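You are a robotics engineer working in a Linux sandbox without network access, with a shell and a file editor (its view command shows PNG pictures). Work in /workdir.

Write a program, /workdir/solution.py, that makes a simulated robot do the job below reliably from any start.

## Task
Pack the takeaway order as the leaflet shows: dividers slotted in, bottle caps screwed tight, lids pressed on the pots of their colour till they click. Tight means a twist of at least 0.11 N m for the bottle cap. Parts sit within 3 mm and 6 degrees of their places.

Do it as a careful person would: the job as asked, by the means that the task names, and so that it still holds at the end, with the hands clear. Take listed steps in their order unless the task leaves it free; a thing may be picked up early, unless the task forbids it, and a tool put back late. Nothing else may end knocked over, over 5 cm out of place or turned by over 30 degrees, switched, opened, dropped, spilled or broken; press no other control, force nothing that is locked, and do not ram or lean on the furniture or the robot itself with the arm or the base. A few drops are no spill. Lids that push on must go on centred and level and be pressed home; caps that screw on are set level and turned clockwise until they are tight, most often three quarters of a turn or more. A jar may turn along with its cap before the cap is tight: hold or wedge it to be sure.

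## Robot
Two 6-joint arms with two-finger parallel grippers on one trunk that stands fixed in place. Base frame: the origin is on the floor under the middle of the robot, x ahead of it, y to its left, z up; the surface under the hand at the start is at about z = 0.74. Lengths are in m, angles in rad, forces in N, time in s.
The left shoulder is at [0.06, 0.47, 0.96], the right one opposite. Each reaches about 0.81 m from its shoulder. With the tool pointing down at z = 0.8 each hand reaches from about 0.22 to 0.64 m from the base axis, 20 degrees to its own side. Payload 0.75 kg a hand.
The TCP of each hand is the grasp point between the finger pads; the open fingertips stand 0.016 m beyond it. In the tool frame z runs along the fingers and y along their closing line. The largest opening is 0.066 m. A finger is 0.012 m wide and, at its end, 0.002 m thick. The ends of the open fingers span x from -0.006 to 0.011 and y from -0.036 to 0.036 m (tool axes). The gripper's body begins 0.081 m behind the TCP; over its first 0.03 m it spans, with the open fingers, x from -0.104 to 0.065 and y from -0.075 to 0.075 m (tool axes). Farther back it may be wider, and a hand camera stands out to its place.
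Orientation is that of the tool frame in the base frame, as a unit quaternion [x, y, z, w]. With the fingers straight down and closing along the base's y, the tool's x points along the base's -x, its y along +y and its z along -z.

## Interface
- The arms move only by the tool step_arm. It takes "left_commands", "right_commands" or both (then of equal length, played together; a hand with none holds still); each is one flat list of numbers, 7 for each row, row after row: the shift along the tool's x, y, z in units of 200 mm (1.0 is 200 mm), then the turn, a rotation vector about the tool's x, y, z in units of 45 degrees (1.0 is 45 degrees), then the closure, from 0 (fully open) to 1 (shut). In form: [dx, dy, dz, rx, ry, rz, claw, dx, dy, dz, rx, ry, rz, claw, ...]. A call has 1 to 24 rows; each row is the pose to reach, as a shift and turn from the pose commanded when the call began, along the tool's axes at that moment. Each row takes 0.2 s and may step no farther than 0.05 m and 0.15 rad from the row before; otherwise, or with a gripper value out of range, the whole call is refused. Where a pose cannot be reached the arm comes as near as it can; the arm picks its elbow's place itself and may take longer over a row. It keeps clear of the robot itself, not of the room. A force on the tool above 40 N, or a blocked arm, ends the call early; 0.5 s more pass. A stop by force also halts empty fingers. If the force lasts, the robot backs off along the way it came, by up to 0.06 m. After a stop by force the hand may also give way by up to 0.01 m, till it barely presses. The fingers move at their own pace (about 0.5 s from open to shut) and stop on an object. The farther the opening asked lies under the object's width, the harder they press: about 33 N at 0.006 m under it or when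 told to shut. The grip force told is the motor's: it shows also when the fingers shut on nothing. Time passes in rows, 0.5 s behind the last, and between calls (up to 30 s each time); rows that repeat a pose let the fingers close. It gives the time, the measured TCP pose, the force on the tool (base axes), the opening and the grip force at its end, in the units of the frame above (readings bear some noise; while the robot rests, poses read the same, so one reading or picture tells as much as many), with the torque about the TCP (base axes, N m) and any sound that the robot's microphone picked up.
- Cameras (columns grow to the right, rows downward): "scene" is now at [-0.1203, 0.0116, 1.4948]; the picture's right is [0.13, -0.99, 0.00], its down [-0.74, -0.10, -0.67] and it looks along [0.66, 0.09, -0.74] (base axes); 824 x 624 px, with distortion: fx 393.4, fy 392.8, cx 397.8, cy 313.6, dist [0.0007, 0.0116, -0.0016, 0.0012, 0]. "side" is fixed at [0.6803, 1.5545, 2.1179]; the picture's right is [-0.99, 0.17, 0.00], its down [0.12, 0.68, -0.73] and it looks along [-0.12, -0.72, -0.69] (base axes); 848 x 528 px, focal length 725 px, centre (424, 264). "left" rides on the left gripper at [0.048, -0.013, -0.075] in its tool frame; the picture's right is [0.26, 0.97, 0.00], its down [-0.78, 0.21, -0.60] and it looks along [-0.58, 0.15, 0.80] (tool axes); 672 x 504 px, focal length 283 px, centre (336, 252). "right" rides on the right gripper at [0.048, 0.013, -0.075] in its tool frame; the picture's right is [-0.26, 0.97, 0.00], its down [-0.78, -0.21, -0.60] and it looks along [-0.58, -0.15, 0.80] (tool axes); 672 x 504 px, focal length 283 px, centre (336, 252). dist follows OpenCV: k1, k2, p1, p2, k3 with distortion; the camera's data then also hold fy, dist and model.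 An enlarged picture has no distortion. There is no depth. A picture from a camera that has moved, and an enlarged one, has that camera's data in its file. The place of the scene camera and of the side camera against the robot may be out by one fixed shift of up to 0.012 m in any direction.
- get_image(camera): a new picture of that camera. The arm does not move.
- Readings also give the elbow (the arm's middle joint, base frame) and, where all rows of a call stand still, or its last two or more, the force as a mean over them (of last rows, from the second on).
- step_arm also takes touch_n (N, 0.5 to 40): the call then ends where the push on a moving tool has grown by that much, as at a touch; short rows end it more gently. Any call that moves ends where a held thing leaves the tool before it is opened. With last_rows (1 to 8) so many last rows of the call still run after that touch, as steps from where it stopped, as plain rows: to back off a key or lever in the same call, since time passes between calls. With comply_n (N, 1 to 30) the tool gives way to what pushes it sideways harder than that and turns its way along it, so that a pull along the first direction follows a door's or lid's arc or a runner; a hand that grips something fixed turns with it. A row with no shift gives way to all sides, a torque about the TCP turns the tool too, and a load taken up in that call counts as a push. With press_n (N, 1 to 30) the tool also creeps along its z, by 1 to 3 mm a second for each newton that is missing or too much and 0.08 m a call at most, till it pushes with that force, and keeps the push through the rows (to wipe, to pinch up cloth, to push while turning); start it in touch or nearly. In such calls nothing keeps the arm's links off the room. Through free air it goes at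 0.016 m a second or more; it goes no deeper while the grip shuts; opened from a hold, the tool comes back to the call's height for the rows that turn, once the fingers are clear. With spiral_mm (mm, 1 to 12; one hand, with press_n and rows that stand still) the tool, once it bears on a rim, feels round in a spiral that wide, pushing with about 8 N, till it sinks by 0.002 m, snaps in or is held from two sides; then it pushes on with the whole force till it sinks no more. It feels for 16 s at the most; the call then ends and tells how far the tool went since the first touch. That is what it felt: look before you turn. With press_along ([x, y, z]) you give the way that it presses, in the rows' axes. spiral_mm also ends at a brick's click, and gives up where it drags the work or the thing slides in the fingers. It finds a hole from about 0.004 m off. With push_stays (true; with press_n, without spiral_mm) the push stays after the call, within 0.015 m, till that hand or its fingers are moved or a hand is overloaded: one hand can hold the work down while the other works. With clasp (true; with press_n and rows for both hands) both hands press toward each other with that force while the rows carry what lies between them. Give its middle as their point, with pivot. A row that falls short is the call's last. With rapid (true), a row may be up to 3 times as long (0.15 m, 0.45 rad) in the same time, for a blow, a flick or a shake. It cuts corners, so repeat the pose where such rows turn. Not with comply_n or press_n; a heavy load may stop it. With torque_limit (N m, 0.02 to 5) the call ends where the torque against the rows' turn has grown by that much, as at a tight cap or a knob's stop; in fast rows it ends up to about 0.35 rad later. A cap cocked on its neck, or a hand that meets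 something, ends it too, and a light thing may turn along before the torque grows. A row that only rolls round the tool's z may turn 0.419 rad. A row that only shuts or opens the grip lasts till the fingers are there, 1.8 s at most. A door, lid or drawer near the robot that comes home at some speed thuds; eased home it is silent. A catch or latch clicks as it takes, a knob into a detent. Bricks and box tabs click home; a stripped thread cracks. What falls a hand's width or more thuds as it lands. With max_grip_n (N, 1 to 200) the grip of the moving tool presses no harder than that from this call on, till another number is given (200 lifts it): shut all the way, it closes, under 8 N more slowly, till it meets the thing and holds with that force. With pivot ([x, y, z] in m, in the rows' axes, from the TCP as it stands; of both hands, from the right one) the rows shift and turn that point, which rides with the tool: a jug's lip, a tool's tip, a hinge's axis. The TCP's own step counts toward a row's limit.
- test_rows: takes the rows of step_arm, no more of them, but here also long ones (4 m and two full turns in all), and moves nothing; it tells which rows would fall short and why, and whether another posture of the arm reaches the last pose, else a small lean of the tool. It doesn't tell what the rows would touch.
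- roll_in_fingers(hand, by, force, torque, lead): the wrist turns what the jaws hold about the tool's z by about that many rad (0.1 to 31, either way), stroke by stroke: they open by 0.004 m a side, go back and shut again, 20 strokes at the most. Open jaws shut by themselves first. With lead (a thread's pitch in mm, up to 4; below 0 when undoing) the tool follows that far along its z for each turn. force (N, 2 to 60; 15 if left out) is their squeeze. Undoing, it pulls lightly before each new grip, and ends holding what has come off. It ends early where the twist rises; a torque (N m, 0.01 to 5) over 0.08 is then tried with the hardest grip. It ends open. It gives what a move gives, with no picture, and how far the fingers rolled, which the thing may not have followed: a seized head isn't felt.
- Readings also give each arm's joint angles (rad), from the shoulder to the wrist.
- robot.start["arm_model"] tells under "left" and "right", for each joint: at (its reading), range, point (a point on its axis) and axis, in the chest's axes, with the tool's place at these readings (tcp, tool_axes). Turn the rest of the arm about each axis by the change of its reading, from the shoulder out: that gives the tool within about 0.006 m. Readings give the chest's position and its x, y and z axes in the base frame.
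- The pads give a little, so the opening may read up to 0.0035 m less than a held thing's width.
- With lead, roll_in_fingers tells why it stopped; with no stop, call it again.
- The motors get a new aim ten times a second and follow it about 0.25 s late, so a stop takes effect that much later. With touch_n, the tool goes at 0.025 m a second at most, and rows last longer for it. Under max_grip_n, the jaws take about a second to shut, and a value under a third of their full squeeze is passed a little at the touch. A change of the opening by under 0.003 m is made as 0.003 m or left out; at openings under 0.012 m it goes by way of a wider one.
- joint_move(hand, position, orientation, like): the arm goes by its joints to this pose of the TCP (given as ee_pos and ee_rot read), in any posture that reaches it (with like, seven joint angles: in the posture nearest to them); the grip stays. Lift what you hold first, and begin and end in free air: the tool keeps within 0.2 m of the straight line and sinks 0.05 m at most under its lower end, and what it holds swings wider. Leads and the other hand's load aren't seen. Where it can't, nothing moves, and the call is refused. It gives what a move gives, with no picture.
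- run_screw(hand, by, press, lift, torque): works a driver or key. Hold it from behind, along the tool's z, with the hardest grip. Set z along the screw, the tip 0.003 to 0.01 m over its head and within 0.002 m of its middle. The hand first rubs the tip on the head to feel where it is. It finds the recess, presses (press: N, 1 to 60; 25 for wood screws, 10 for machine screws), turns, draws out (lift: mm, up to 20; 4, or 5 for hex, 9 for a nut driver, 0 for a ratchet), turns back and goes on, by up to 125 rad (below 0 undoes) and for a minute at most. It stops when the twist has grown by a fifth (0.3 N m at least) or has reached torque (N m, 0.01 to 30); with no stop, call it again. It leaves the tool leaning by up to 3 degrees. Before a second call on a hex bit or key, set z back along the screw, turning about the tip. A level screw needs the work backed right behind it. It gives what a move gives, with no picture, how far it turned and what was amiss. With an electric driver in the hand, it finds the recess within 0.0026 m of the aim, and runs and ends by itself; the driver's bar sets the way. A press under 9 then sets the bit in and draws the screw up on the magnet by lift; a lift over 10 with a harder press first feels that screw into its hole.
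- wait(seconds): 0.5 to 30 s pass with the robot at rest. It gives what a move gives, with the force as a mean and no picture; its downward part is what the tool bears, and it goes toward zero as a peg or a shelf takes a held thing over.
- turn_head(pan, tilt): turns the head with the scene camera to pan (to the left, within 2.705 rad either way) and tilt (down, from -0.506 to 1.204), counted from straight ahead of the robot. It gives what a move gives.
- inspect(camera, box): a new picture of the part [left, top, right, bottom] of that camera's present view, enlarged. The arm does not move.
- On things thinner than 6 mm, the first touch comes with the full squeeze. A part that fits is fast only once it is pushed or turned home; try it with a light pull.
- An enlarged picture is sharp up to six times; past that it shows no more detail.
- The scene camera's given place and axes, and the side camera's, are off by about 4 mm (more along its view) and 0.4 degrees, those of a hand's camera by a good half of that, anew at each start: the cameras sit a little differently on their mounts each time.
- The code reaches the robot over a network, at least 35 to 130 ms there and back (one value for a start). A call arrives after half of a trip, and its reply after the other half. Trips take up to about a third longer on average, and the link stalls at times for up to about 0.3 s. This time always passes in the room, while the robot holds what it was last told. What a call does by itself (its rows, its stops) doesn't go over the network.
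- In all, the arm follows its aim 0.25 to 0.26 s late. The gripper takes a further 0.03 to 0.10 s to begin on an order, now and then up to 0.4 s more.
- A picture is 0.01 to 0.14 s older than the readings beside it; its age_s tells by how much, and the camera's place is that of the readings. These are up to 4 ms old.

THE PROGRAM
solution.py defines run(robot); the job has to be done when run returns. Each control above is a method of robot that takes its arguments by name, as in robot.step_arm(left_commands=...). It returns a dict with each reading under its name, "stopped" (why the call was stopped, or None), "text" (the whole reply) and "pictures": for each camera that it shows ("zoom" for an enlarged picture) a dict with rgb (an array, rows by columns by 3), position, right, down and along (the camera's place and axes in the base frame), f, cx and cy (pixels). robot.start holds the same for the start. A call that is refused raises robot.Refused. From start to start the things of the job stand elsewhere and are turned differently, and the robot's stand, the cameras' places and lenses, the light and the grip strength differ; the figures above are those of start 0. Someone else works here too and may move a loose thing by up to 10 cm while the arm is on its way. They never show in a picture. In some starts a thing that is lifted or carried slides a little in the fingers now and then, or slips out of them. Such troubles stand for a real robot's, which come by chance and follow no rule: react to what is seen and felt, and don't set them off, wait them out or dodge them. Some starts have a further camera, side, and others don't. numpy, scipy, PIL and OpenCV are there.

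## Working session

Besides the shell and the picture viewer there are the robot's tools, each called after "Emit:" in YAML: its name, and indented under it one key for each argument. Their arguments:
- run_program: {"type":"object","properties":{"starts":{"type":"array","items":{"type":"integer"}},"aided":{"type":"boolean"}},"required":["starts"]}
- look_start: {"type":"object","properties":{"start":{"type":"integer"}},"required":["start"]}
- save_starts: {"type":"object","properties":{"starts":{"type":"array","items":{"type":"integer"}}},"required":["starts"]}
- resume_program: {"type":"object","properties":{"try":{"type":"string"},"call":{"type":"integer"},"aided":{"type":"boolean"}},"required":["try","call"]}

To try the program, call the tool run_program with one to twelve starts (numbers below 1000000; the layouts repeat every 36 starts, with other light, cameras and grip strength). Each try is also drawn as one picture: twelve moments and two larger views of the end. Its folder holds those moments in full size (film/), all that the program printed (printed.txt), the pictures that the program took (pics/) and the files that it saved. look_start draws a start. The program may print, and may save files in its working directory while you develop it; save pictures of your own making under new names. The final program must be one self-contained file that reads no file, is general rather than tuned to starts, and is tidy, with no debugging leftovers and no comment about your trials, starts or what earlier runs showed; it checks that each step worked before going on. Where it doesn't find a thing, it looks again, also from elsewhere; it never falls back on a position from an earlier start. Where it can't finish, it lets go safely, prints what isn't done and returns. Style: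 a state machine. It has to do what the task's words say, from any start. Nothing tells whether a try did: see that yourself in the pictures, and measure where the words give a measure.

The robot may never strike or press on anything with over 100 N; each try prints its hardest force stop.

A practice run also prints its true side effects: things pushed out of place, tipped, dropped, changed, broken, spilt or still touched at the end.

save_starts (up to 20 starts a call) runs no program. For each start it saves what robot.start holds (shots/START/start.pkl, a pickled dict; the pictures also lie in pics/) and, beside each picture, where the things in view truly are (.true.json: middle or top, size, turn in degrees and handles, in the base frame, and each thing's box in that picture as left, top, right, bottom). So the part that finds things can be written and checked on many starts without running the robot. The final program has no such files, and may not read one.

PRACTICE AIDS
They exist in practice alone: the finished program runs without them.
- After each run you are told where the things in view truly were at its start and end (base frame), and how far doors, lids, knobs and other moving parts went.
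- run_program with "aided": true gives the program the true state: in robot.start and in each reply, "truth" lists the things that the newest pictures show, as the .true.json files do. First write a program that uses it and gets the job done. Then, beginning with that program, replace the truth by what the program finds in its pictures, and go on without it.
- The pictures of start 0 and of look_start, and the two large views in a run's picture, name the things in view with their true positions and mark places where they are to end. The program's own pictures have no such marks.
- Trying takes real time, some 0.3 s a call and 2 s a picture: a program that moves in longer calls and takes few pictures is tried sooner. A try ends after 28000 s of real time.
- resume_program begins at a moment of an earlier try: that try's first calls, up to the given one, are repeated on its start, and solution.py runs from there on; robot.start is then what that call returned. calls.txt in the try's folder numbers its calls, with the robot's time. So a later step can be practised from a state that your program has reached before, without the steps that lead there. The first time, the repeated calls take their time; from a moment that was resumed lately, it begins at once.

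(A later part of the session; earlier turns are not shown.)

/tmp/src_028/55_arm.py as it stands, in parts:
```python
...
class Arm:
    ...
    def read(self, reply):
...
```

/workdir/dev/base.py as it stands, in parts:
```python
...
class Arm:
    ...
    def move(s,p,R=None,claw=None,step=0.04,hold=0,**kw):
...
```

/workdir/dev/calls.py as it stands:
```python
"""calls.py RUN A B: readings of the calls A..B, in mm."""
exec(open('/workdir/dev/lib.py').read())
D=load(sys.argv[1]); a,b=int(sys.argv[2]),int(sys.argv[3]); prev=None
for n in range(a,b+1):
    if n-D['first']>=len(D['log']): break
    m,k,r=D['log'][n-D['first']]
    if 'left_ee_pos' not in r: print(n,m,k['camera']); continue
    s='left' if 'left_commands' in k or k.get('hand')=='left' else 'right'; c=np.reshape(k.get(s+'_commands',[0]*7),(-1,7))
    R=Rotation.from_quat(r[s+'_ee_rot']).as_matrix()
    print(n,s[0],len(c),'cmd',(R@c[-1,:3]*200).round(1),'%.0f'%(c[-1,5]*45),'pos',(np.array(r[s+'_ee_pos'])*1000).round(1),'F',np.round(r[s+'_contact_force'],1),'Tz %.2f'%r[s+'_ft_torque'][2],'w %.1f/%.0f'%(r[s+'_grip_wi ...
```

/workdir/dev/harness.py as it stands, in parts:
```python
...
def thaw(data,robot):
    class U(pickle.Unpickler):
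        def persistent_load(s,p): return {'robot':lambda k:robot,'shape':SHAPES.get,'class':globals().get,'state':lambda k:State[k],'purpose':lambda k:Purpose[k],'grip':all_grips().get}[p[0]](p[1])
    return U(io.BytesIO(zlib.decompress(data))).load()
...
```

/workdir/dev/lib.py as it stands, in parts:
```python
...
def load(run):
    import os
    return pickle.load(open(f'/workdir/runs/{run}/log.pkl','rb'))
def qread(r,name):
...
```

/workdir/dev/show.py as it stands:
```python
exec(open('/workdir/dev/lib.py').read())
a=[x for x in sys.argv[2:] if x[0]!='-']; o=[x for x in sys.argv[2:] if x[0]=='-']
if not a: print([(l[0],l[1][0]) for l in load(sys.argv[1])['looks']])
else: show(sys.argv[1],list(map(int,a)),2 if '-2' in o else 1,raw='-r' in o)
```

View /tmp/a.png

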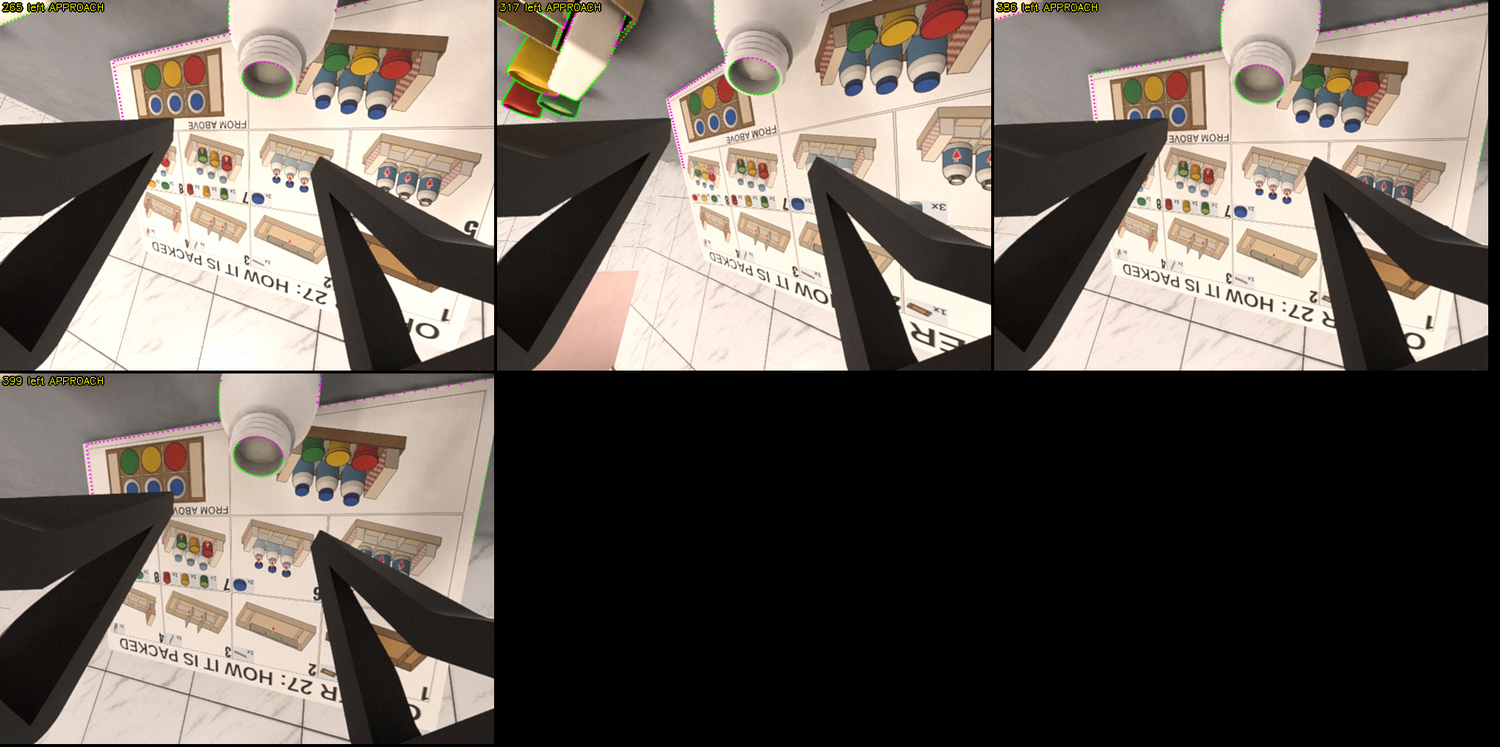

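```bash
cd /workdir; export OMP_NUM_THREADS=1 OPENBLAS_NUM_THREADS=1; cat dev/losses.py; python3 dev/losses.py $(ls runs | grep -E '^02[2-8]') 2>&1 | cut -c1-220 | tail -50
```

```text
"""Looks at which things were lost (outside SURVEY's deliberate loss of the carrier)."""
exec(open('/workdir/dev/lib.py').read())
for run in sys.argv[1:]:
    D=load(run); prev=None
    items=[(l[0],l[1],l[4]) for l in D['looks']]
    for n,cam,data in items:
        job=thaw(data,None); k={i:t.found for i,t in enumerate(job.world.things)}
        if prev:
            lost=[job.world.things[i].kind for i in k if prev[2][i] and not k[i]]
            if lost and not (job.state is State.SURVEY and prev[3]!='SURVEY' and lost==['carrier']): print(run,'look',prev[0],prev[1],prev[3],'lost',lost,'| next',n,job.state.name)
        prev=n,cam,k,job.state.name
022_start12 look 131 left GRIP lost ['toast'] | next 139 SURVEY
022_start2 look 217 right SURVEY lost ['short divider'] | next 219 SEARCH
022_start8 look 193 left GRIP lost ['toast'] | next 204 SURVEY
022_start8 look 216 left GRIP lost ['toast'] | next 225 SURVEY
022_start8 look 237 left GRIP lost ['toast'] | next 247 SURVEY
022_start8 look 259 left GRIP lost ['toast'] | next 269 SURVEY
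023_start16 look 8 left SURVEY lost ['toast', 'toast'] | next 9 SURVEY
023_start16 look 171 scene SURVEY lost ['toast'] | next 172 SURVEY
023_start16 look 184 scene SURVEY lost ['toast'] | next 185 SURVEY
023_start8 look 250 scene SURVEY lost ['toast'] | next 251 SURVEY
025_start8 look 255 left CARRY lost ['rack'] | next 264 CHECK
026_start37 look 11 right APPROACH lost ['bottle'] | next 13 GRIP
026_start37 look 788 right APPROACH lost ['carrier', 'red lid'] | next 793 SURVEY
026_start39 look 1150 right SURVEY lost ['carrier'] | next 1151 SURVEY
026_start39 look 1156 right SURVEY lost ['carrier'] | next 1157 SURVEY
026_start39 look 1162 right SURVEY lost ['carrier'] | next 1163 SURVEY
026_start41 look 71 left SLANT_IN lost ['rack'] | next 73 SLANT_IN
026_start41 look 579 right GRIP lost ['carrier', 'green pot'] | next 585 SURVEY
026_start42 look 928 right GRIP lost ['carrier', 'red pot'] | next 936 SURVEY
026_start50 look 599 right GRIP lost ['carrier', 'yellow pot'] | next 607 SURVEY
027_start73 look 112 scene BACK_OUT lost ['carrier'] | next 113 BACK_OUT
027_start73 look 242 left GRIP lost ['carrier', 'toast'] | next 248 SURVEY
027_start73 look 941 right GRIP lost ['carrier'] | next 946 GRIP
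027_start75 look 178 right CARRY lost ['bottle'] | next 179 CARRY
027_start76 look 752 right GRIP lost ['carrier', 'red pot'] | next 760 SURVEY
027_start80 look 425 left GRIP lost ['carrier'] | next 429 GRIP
027_start87 look 97 right APPROACH lost ['toast'] | next 99 GRIP
027_start87 look 984 right APPROACH lost ['toast'] | next 986 SCREW
027_start87 look 1151 right APPROACH lost ['carrier', 'green pot'] | next 1155 SURVEY
027_start87 look 1159 left SURVEY lost ['toast'] | next 1160 SURVEY
027_start89 look 775 right GRIP lost ['carrier', 'red pot'] | next 783 SURVEY
028_start123 look 999 right GRIP lost ['carrier', 'yellow pot'] | next 1005 SURVEY
028_start18 look 239 right SURVEY lost ['bottle'] | next 241 SEARCH
028_start19 look 628 right GRIP lost ['carrier', 'red pot'] | next 636 SURVEY
028_start25 look 610 right GRIP lost ['carrier', 'green pot'] | next 620 SURVEY
```

```bash
cd /workdir; export OMP_NUM_THREADS=1 OPENBLAS_NUM_THREADS=1; grep -h -H "" runs/02[6-8]*/printed.txt | grep -v "true \|calls \|order is packed" | cut -c6-170 | awk -F'/printed.txt:' '{print $1": "$2}' | uniq -c | head -90
```

```text
      1 026_start37: choose: no hand can get at the bottle
      1 026_start37: approach: the red lid is not where it was
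      2 026_start39: check: the cap does not show where it was left
      1 026_start39: screw: the hand has met something hard
      1 026_start39: approach: the short divider is not where it was
      4 026_start39: choose: no hand can get at the long divider
      1 026_start39: slant_in: the carrier is not where it was
      1 026_start40: approach: the green pot is not where it was
      1 026_start40: check: the green lid does not show where it was left
      1 026_start41: choose: no hand can get at the short divider
      1 026_start41: carry: stopped in row 7 (right hand): the held thing left the tool; the commanded pose is now the measured one
      1 026_start42: grip: stopped in row 3 (right hand): the held thing left the tool; the commanded pose is now the measured one
      1 026_start44: set: stopped in row 12 (left hand): the force on the tool passed its limit at 40 N (the readings are from after the stop); the commanded pose
      8 026_start44: survey: there is no free way
      1 026_start45: approach: the yellow pot is not where it was
      1 026_start50: approach: the yellow pot is not where it was
      1 026_start50: carry: stopped in row 6 (right hand): the held thing left the tool; the commanded pose is now the measured one
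      1 026_start51: carry: the bottle does not show in the fingers
      3 026_start51: survey: stopped in row 3 (left hand): the force on the tool passed its limit at 40 N (the readings are from after the stop); the commanded po
      5 026_start51: carry: the bottle does not show in the fingers
      9 026_start52: carry: the cap does not show in the fingers
      1 027_start73: back_out: the carrier is not where it was
      1 027_start73: carry: stopped in row 7 (left hand): the held thing left the tool; the commanded pose is now the measured one
      1 027_start73: approach: the yellow lid is not where it was
      1 027_start73: carry: stopped in row 24 (right hand): the held thing left the tool; the commanded pose is now the measured one
      5 027_start73: search: the carrier is nowhere to be seen
      1 027_start76: grip: stopped in row 3 (right hand): the held thing left the tool; the commanded pose is now the measured one
      1 027_start78: release: the way is out of reach
      1 027_start80: carry: the bottle is not where it was
      1 027_start87: carry: the toast does not show in the fingers
      4 027_start87: choose: no hand can get at the toast
      1 027_start87: approach: the green pot is not where it was
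      1 027_start87: Not done: a toast is not in.
      1 027_start88: approach: the red pot is not where it was
      1 027_start89: grip: stopped in row 3 (right hand): the held thing left the tool; the commanded pose is now the measured one
      6 028_start123: approach: the bottle is not where it was
      1 028_start123: approach: the red pot is not where it was
      1 028_start123: carry: stopped in row 5 (right hand): the held thing left the tool; the commanded pose is now the measured one
      1 028_start18: carry: stopped in row 13 (left hand): the held thing left the tool; the commanded pose is now the measured one
      4 028_start18: choose: no hand can get at the bottle
      1 028_start18: approach: the red pot is not where it was
      1 028_start18: Not done: a bottle is not in; a cap is not in.
      1 028_start19: carry: stopped in row 2 (right hand): the held thing left the tool; the commanded pose is now the measured one
      1 028_start19: approach: the yellow pot is not where it was
      1 028_start20: approach: the yellow lid is not where it was
      1 028_start25: grip: stopped in row 3 (right hand): the held thing left the tool; the commanded pose is now the measured one
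```

```bash
cd /workdir; export OMP_NUM_THREADS=1 OPENBLAS_NUM_THREADS=1; python3 dev/calls.py 028_start18 212 232 | cut -c1-260; python3 dev/calls.py 028_start19 620 634 | cut -c1-260
```

```text
212 l 1 cmd [-0.  0.  0.] 0 pos [406.  240.4 811.9] F [ 1.  -0.2  0.1] Tz 0.00 w 40.6/0   
213 l 4 cmd [ 3.5 -2.2 63.1] -0 pos [406.2 241.3 862.6] F [-0.3  0.2 -8. ] Tz 0.06 w 40.6/0   
214 get_image left
215 l 13 cmd [-136.9   77.5   24.1] 53 pos [269.9 176.8 910.4] F [  7.9 -10.2  -0.8] Tz 0.04 w 65.6/0   
216 get_image left
217 l 2 cmd [ -0.4   2.8 -32.4] -0 pos [269.3 177.8 885.4] F [ 1.2 -1.1  5.7] Tz -0.04 w 65.6/0   
218 get_image left
219 l 1 cmd [ 0.1 -0.5 -3.9] -0 pos [269.5 177.5 880.8] F [ 0.  -2.   5.4] Tz -0.03 w 65.6/0   
220 get_image left
221 l 9 cmd [ -0.6  -0.9 -63.6] 0 pos [269.7 176.6 816.8] F [ 1.9 -2.   5.2] Tz -0.05 w 65.6/0   
222 l 1 cmd [ 0. -0.  0.] -0 pos [269.5 176.3 816.6] F [-4.1  5.6  5.1] Tz -0.03 w 53.4/22  {'max_grip_n': 25} 
223 l 3 cmd [ 3.2 -5.4 42.5] -0 pos [268.2 178.7 845.3] F [ -1.   -0.1 -11.5] Tz -0.05 w 53.4/22   
224 get_image left
225 l 13 cmd [ 174.2 -113.    60.9] -2 pos [436.4  59.5 920.7] F [ 10.4 -11.3   2.9] Tz -0.04 w 16.3/0 stopped in row 13 (left hand): the held thing left the tool; the commanded pose is now the measured one  
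226 l 1 cmd [-0.  0.  0.] 0 pos [435.1  60.6 920.8] F [-6.7  8.3 -3.4] Tz -0.04 w 0.0/0   
227 l 1 cmd [-0.  0. -0.] -0 pos [435.2  60.5 920.9] F [-7.1  7.8 -3.2] Tz 0.04 w 0.0/0   
228 l 1 cmd [-0. -0. -0.] 0 pos [434.4  61.3 919.6] F [-4.7  5.3 -2.3] Tz 0.01 w 8.0/0   
229 l 24 cmd [-86.1 478.2 -35.4] 12 pos [ 261.3  482.9 1090.9] F [6.8 3.  4.3] Tz 0.19 w 8.0/0   
230 l 3 cmd [-16.9  -1.9   7.5] 0 pos [ 243.2  481.  1098.4] F [5.3 1.8 2.4] Tz 0.17 w 8.0/0   
231 inspect scene
232 inspect scene
620 get_image right
621 r 2 cmd [-15.1  11.8   9.3] 1 pos [591.9 -67.2 828.1] F [18.3 14.8 -6.1] Tz 0.01 w 65.9/0   
622 get_image right
623 r 1 cmd [ -0.1  -6.  -31.5] -1 pos [593.3 -67.6 819.1] F [1.5 0.8 4.6] Tz -0.05 w 65.9/0   
624 get_image right
625 r 2 cmd [  0.2   4.6 -15.8] 0 pos [593.  -68.5 798.6] F [-11.5  -9.3   3.7] Tz -0.07 w 65.9/0   
626 r 1 cmd [ 0.  0. -0.] 0 pos [593.6 -67.5 798. ] F [-12.8  -9.8   3. ] Tz 0.02 w 50.7/11  {'max_grip_n': 12} 
627 r 3 cmd [ 2.5  2.3 48.3] 0 pos [591.1 -68.4 822.2] F [ 4.6  3.9 -8.5] Tz 0.01 w 50.7/10   
628 get_image right
629 r 22 cmd [-303.9  175.2   96. ] -68 pos [591.2 -68.  826.7] F [7.4 5.8 0.2] Tz 0.04 w 12.5/0 stopped in row 2 (right hand): the held thing left the tool; the commanded pose is now the measured one  
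630 r 1 cmd [-0.  0. -0.] -0 pos [591.4 -68.5 826.2] F [ 4.3  3.1 -0.2] Tz -0.01 w 0.0/0   
631 r 1 cmd [0. 0. 0.] 0 pos [591.5 -68.3 825.9] F [4.7 2.2 0.1] Tz 0.00 w 0.0/0   
632 r 1 cmd [0. 0. 0.] 0 pos [591.4 -68.2 825.9] F [-1.8 -1.7  0.5] Tz 0.01 w 8.0/0   
633 r 2 cmd [ 2.2  1.8 27.6] 0 pos [590.2 -68.4 836.8] F [ 3.2  2.9 -7.9] Tz 0.06 w 8.0/0   
634 r 24 cmd [ -22.8 -508.8  202. ] -26 pos [ 309.8 -480.5 1075.4] F [ 8.  -3.6  2.2] Tz -0.14 w 8.0/0   
```

```bash
cd /workdir; export OMP_NUM_THREADS=1 OPENBLAS_NUM_THREADS=1; for r in 026_start41 026_start50 027_start73 028_start123; do echo == $r; grep -B3 -A3 TROUBLE runs/$r/notes.txt | grep -A5 -B3 "CARRY [a-z ]* $\|CARRY.*err" | grep -B3 -A2 TROUBLE | cut -c1-120 | head -24; done; python3 - <<'E'
exec(open('/workdir/dev/lib.py').read())
import os
for run in sorted(os.listdir('runs')):
    if run<'020' or not os.path.exists(f'runs/{run}/log.pkl'): continue
    if 'left the tool' not in open(f'runs/{run}/printed.txt').read(): continue
    D=load(run); f=D['first']
    for i,(m,k,r) in enumerate(D['log']):
        if r.get('stopped') and 'left the tool' in r['stopped']:
            n=i+f; mk=[x for x in D['marks'] if x[0]<n][-1]; j=thaw(mk[2],None); a=j.move.arm
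            g=[x for x in range(i) if 'max_grip_n' in D['log'][x][1]][-1]
            picks=sum(1 for x in D['marks'] if x[1]=='GRIP' and x[0]<n)
            print(run,n,mk[1],j.move.thing.kind,'pick',picks,'t since grip %.1f'%(r['clock']-D['log'][g][2]['clock']),'dz %.0f'%(1e3*(r[a.name+'_ee_pos'][2]-D['log'][g][2][a.name+'_ee_pos'][2])),'dxy %.0f'%(1e3*norm(np.subtract(r[a.name+'_ee_pos'],D['log'][g][2][a.name+'_ee_pos'])[:2])),'clock %.0f'%r['clock'],r.get('heard'))
E
```

```text
== 026_start41
 573  801.3 APPROACH green pot  fit 126/129
 579  807.3 GRIP green pot open 50.9 inhand [ 0.4 -0.   1.7  0.2  0.   0. ] fit 122/127
 580  810.1 TROUBLE
 580  810.1 CARRY green pot err [-309.3 -216.2  103.9   -0.4   -0.4  -40.9] fit 122/127
 583  813.0 RECOVER green pot  fit 122/127
== 026_start50
 593  805.5 APPROACH yellow pot  fit 128/129
 599  811.6 GRIP yellow pot open 50.2 inhand [ 1.1 -0.1  4.1 -0.2 -0.7 -0. ] fit 118/124
 601  814.9 TROUBLE
 601  814.9 CARRY yellow pot err [  -8.8 -283.1  117.8   -0.4   -1.   -48.5] fit 118/124
 604  817.5 RECOVER yellow pot  fit 118/124
== 027_start73
  95  122.6 CARRY short divider err [ 0.3  1.5 49.2 -0.   0.2  0.2] fit 40/40
 104  129.1 SLANT_IN short divider err [ 0.5  1.8 22.8 -0.1 -0.2  0.8] fit 37/37
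 109  135.2 SET short divider err [ 4.5 -0.9 12.8 -0.5 -0.7 -0. ] fit 37/37
 114  137.7 TROUBLE
 114  137.7 BACK_OUT short divider err [ 2.1  0.4 54.1 -0.1  7.2 -0.2] fit 34/41
 116  152.1 RECOVER short divider  fit 34/41
--
 236  317.1 APPROACH toast  fit 109/112
 242  324.7 GRIP toast open 27.3 inhand [-0.5  0.   1.5  0.   0.1  0. ] fit 88/106
 243  327.5 TROUBLE
 243  327.5 CARRY toast err [  6.3 135.3 109.7   0.    0.4 -51.1] fit 88/106
 246  329.8 RECOVER toast  fit 88/106
--
--
 939 1252.5 APPROACH yellow lid  fit 97/100
 946 1265.2 GRIP yellow lid open 58.1 inhand [-0.7 -0.1  1.   0.3  0.  -0. ] fit 91/97
 947 1280.3 TROUBLE
 947 1280.3 CARRY yellow lid err [ 0.8 -4.4 13.  -1.4 -0.2 -0.1] fit 91/97
 950 1283.5 RECOVER yellow lid  fit 91/97
 958 1292.0 SURVEY yellow lid 
 984 1477.8 TROUBLE
 984 1477.8 SEARCH yellow lid 
 984 1477.8 RECOVER yellow lid 
== 028_start123
 991 1245.8 APPROACH yellow pot  fit 130/130
 999 1252.5 GRIP yellow pot open 50.4 inhand [ 0.5 -0.1  0.6 -0.  -0.4  0. ] fit 112/124
1000 1255.2 TROUBLE
1000 1255.2 CARRY yellow pot err [  -6.4 -104.3   96.7   -0.2    0.2  -14. ] fit 112/124
1003 1257.7 RECOVER yellow pot  fit 112/124
022_start12 134 GRIP toast pick 5 t since grip 2.6 dz 34 dxy 2 clock 192 None
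022_start8 198 GRIP toast pick 5 t since grip 1.8 dz 28 dxy 2 clock 239 None
022_start8 219 GRIP toast pick 6 t since grip 1.6 dz 28 dxy 0 clock 268 None
022_start8 241 GRIP toast pick 7 t since grip 1.4 dz 27 dxy 0 clock 298 None
022_start8 263 GRIP toast pick 8 t since grip 1.9 dz 26 dxy 1 clock 328 None
023_start8 199 TIP toast pick 6 t since grip 2.7 dz -11 dxy 26 clock 251 None
023_start8 244 TIP toast pick 8 t since grip 2.7 dz -16 dxy 22 clock 309 None
026_start41 580 CARRY green pot pick 14 t since grip 4.0 dz 105 dxy 45 clock 810 None
026_start42 931 GRIP red pot pick 20 t since grip 2.7 dz 33 dxy 2 clock 1278 None
026_start50 601 CARRY yellow pot pick 14 t since grip 5.0 dz 117 dxy 40 clock 815 None
027_start73 243 CARRY toast pick 7 t since grip 4.5 dz 113 dxy 59 clock 328 None
027_start73 947 CARRY yellow lid pick 25 t since grip 16.2 dz 62 dxy 442 clock 1280 None
027_start76 755 GRIP red pot pick 17 t since grip 2.2 dz 34 dxy 1 clock 974 None
027_start76 756 RECOVER red pot pick 17 t since grip 2.8 dz 34 dxy 1 clock 974 None
027_start89 778 GRIP red pot pick 19 t since grip 1.8 dz 27 dxy 2 clock 1076 None
028_start123 1000 CARRY yellow pot pick 19 t since grip 3.8 dz 99 dxy 46 clock 1255 None
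028_start18 225 CARRY bottle pick 8 t since grip 5.8 dz 104 dxy 204 clock 316 None
028_start19 629 CARRY red pot pick 16 t since grip 3.5 dz 29 dxy 2 clock 828 None
028_start25 613 GRIP green pot pick 15 t since grip 1.9 dz 26 dxy 1 clock 841 None
```

```bash
cd /workdir; export OMP_NUM_THREADS=1 OPENBLAS_NUM_THREADS=1; sed -n '/ 224 /,$p' runs/028_start18/notes.txt | head -24 | cut -c1-120; python3 dev/show.py 028_start18 231 232 235 237 -r
```

```text
 224  311.6 GRIP bottle open 53.4 inhand [-0.5 -0.1  1.2 -0.2  0.   0. ] fit 107/146
 225  316.2 TROUBLE
 225  316.2 CARRY bottle err [ -4.5  -1.2 101.6  -0.5   0.6   0. ] fit 107/146
 228  319.4 RECOVER bottle  fit 107/146
 239  326.0 SURVEY bottle  fit 5/56
 265  374.6 SEARCH bottle 
 265  374.6 ARRANGE bottle 
 265  374.6 CHOOSE bottle BRING left span 0 cost 3.7 lean 8 off 0 
 269  381.0 APPROACH bottle  fit 166/192
 275  387.6 GRIP bottle open 53.1 inhand [-0.  -0.1 -0.4 -0.2 -0.2  0. ] fit 119/186
 283  398.0 CARRY bottle err [ 1.2  0.9 49.8  0.3 -0.2 -0. ] fit 125/185
 287  404.0 SET bottle err [-0.1  0.2  1.6  0.1 -0.  -0. ] fit 125/185
 289  407.0 RELEASE bottle  fit 125/185
 290  407.0 CHECK bottle err [ 0.1 -0.1  0.2  0.1 -0.2  0. ] fit 101/137
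 290  407.0 CHOOSE bottle BRING left span 0 cost 0.2 lean 8 off 0 
 295  413.6 APPROACH bottle  fit 161/190
 301  420.1 GRIP bottle open 53.4 inhand [-0.8 -0.2  1.  -0.3 -0.3 -0. ] fit 78/93
 305  426.1 CARRY bottle err [ 0.4  0.9 48.6 -0.1 -0.  -0.2] fit 97/139
 310  431.7 SET bottle err [-0.4  0.3  0.1  0.4  0.1  0.7] fit 97/139
 312  434.5 RELEASE bottle  fit 97/139
 313  434.5 CHECK bottle err [-0.3  0.3  0.2  0.  -0.2  0. ] fit 141/183
 313  434.5 TROUBLE
 313  434.5 CHOOSE
 315  437.3 RECOVER
231 carr:420/609 rack:86/87 bote:102/116 bote:87/98 redt:29/30 yelt:29/29 gret:26/26 redd:18/24 yeld:30/30 gred:24/24 capp:24/24 capp:23/24 missing []
232 carr:157/183 rack:57/85 lonr:87/108 shor:72/79 shor:75/78 bote:108/113 bote:120/131 bote:19/134 redt:32/32 yelt:68/68 gret:52/52 redd:50/54 gred:46/51 toat:84/97 toat:63/66 capp:24/24 capp:34/34 missing []
235 carr:80/87 rack:38/38 lonr:16/19 shor:32/44 shor:60/69 bote:61/81 bote:51/68 gret:9/16 toat:38/41 capp:24/24 missing []
237 carr:169/187 lonr:87/106 shor:74/79 shor:71/78 bote:155/167 bote:21/158 gret:91/91 redd:90/95 gred:23/25 toat:91/111 toat:74/78 missing []
```

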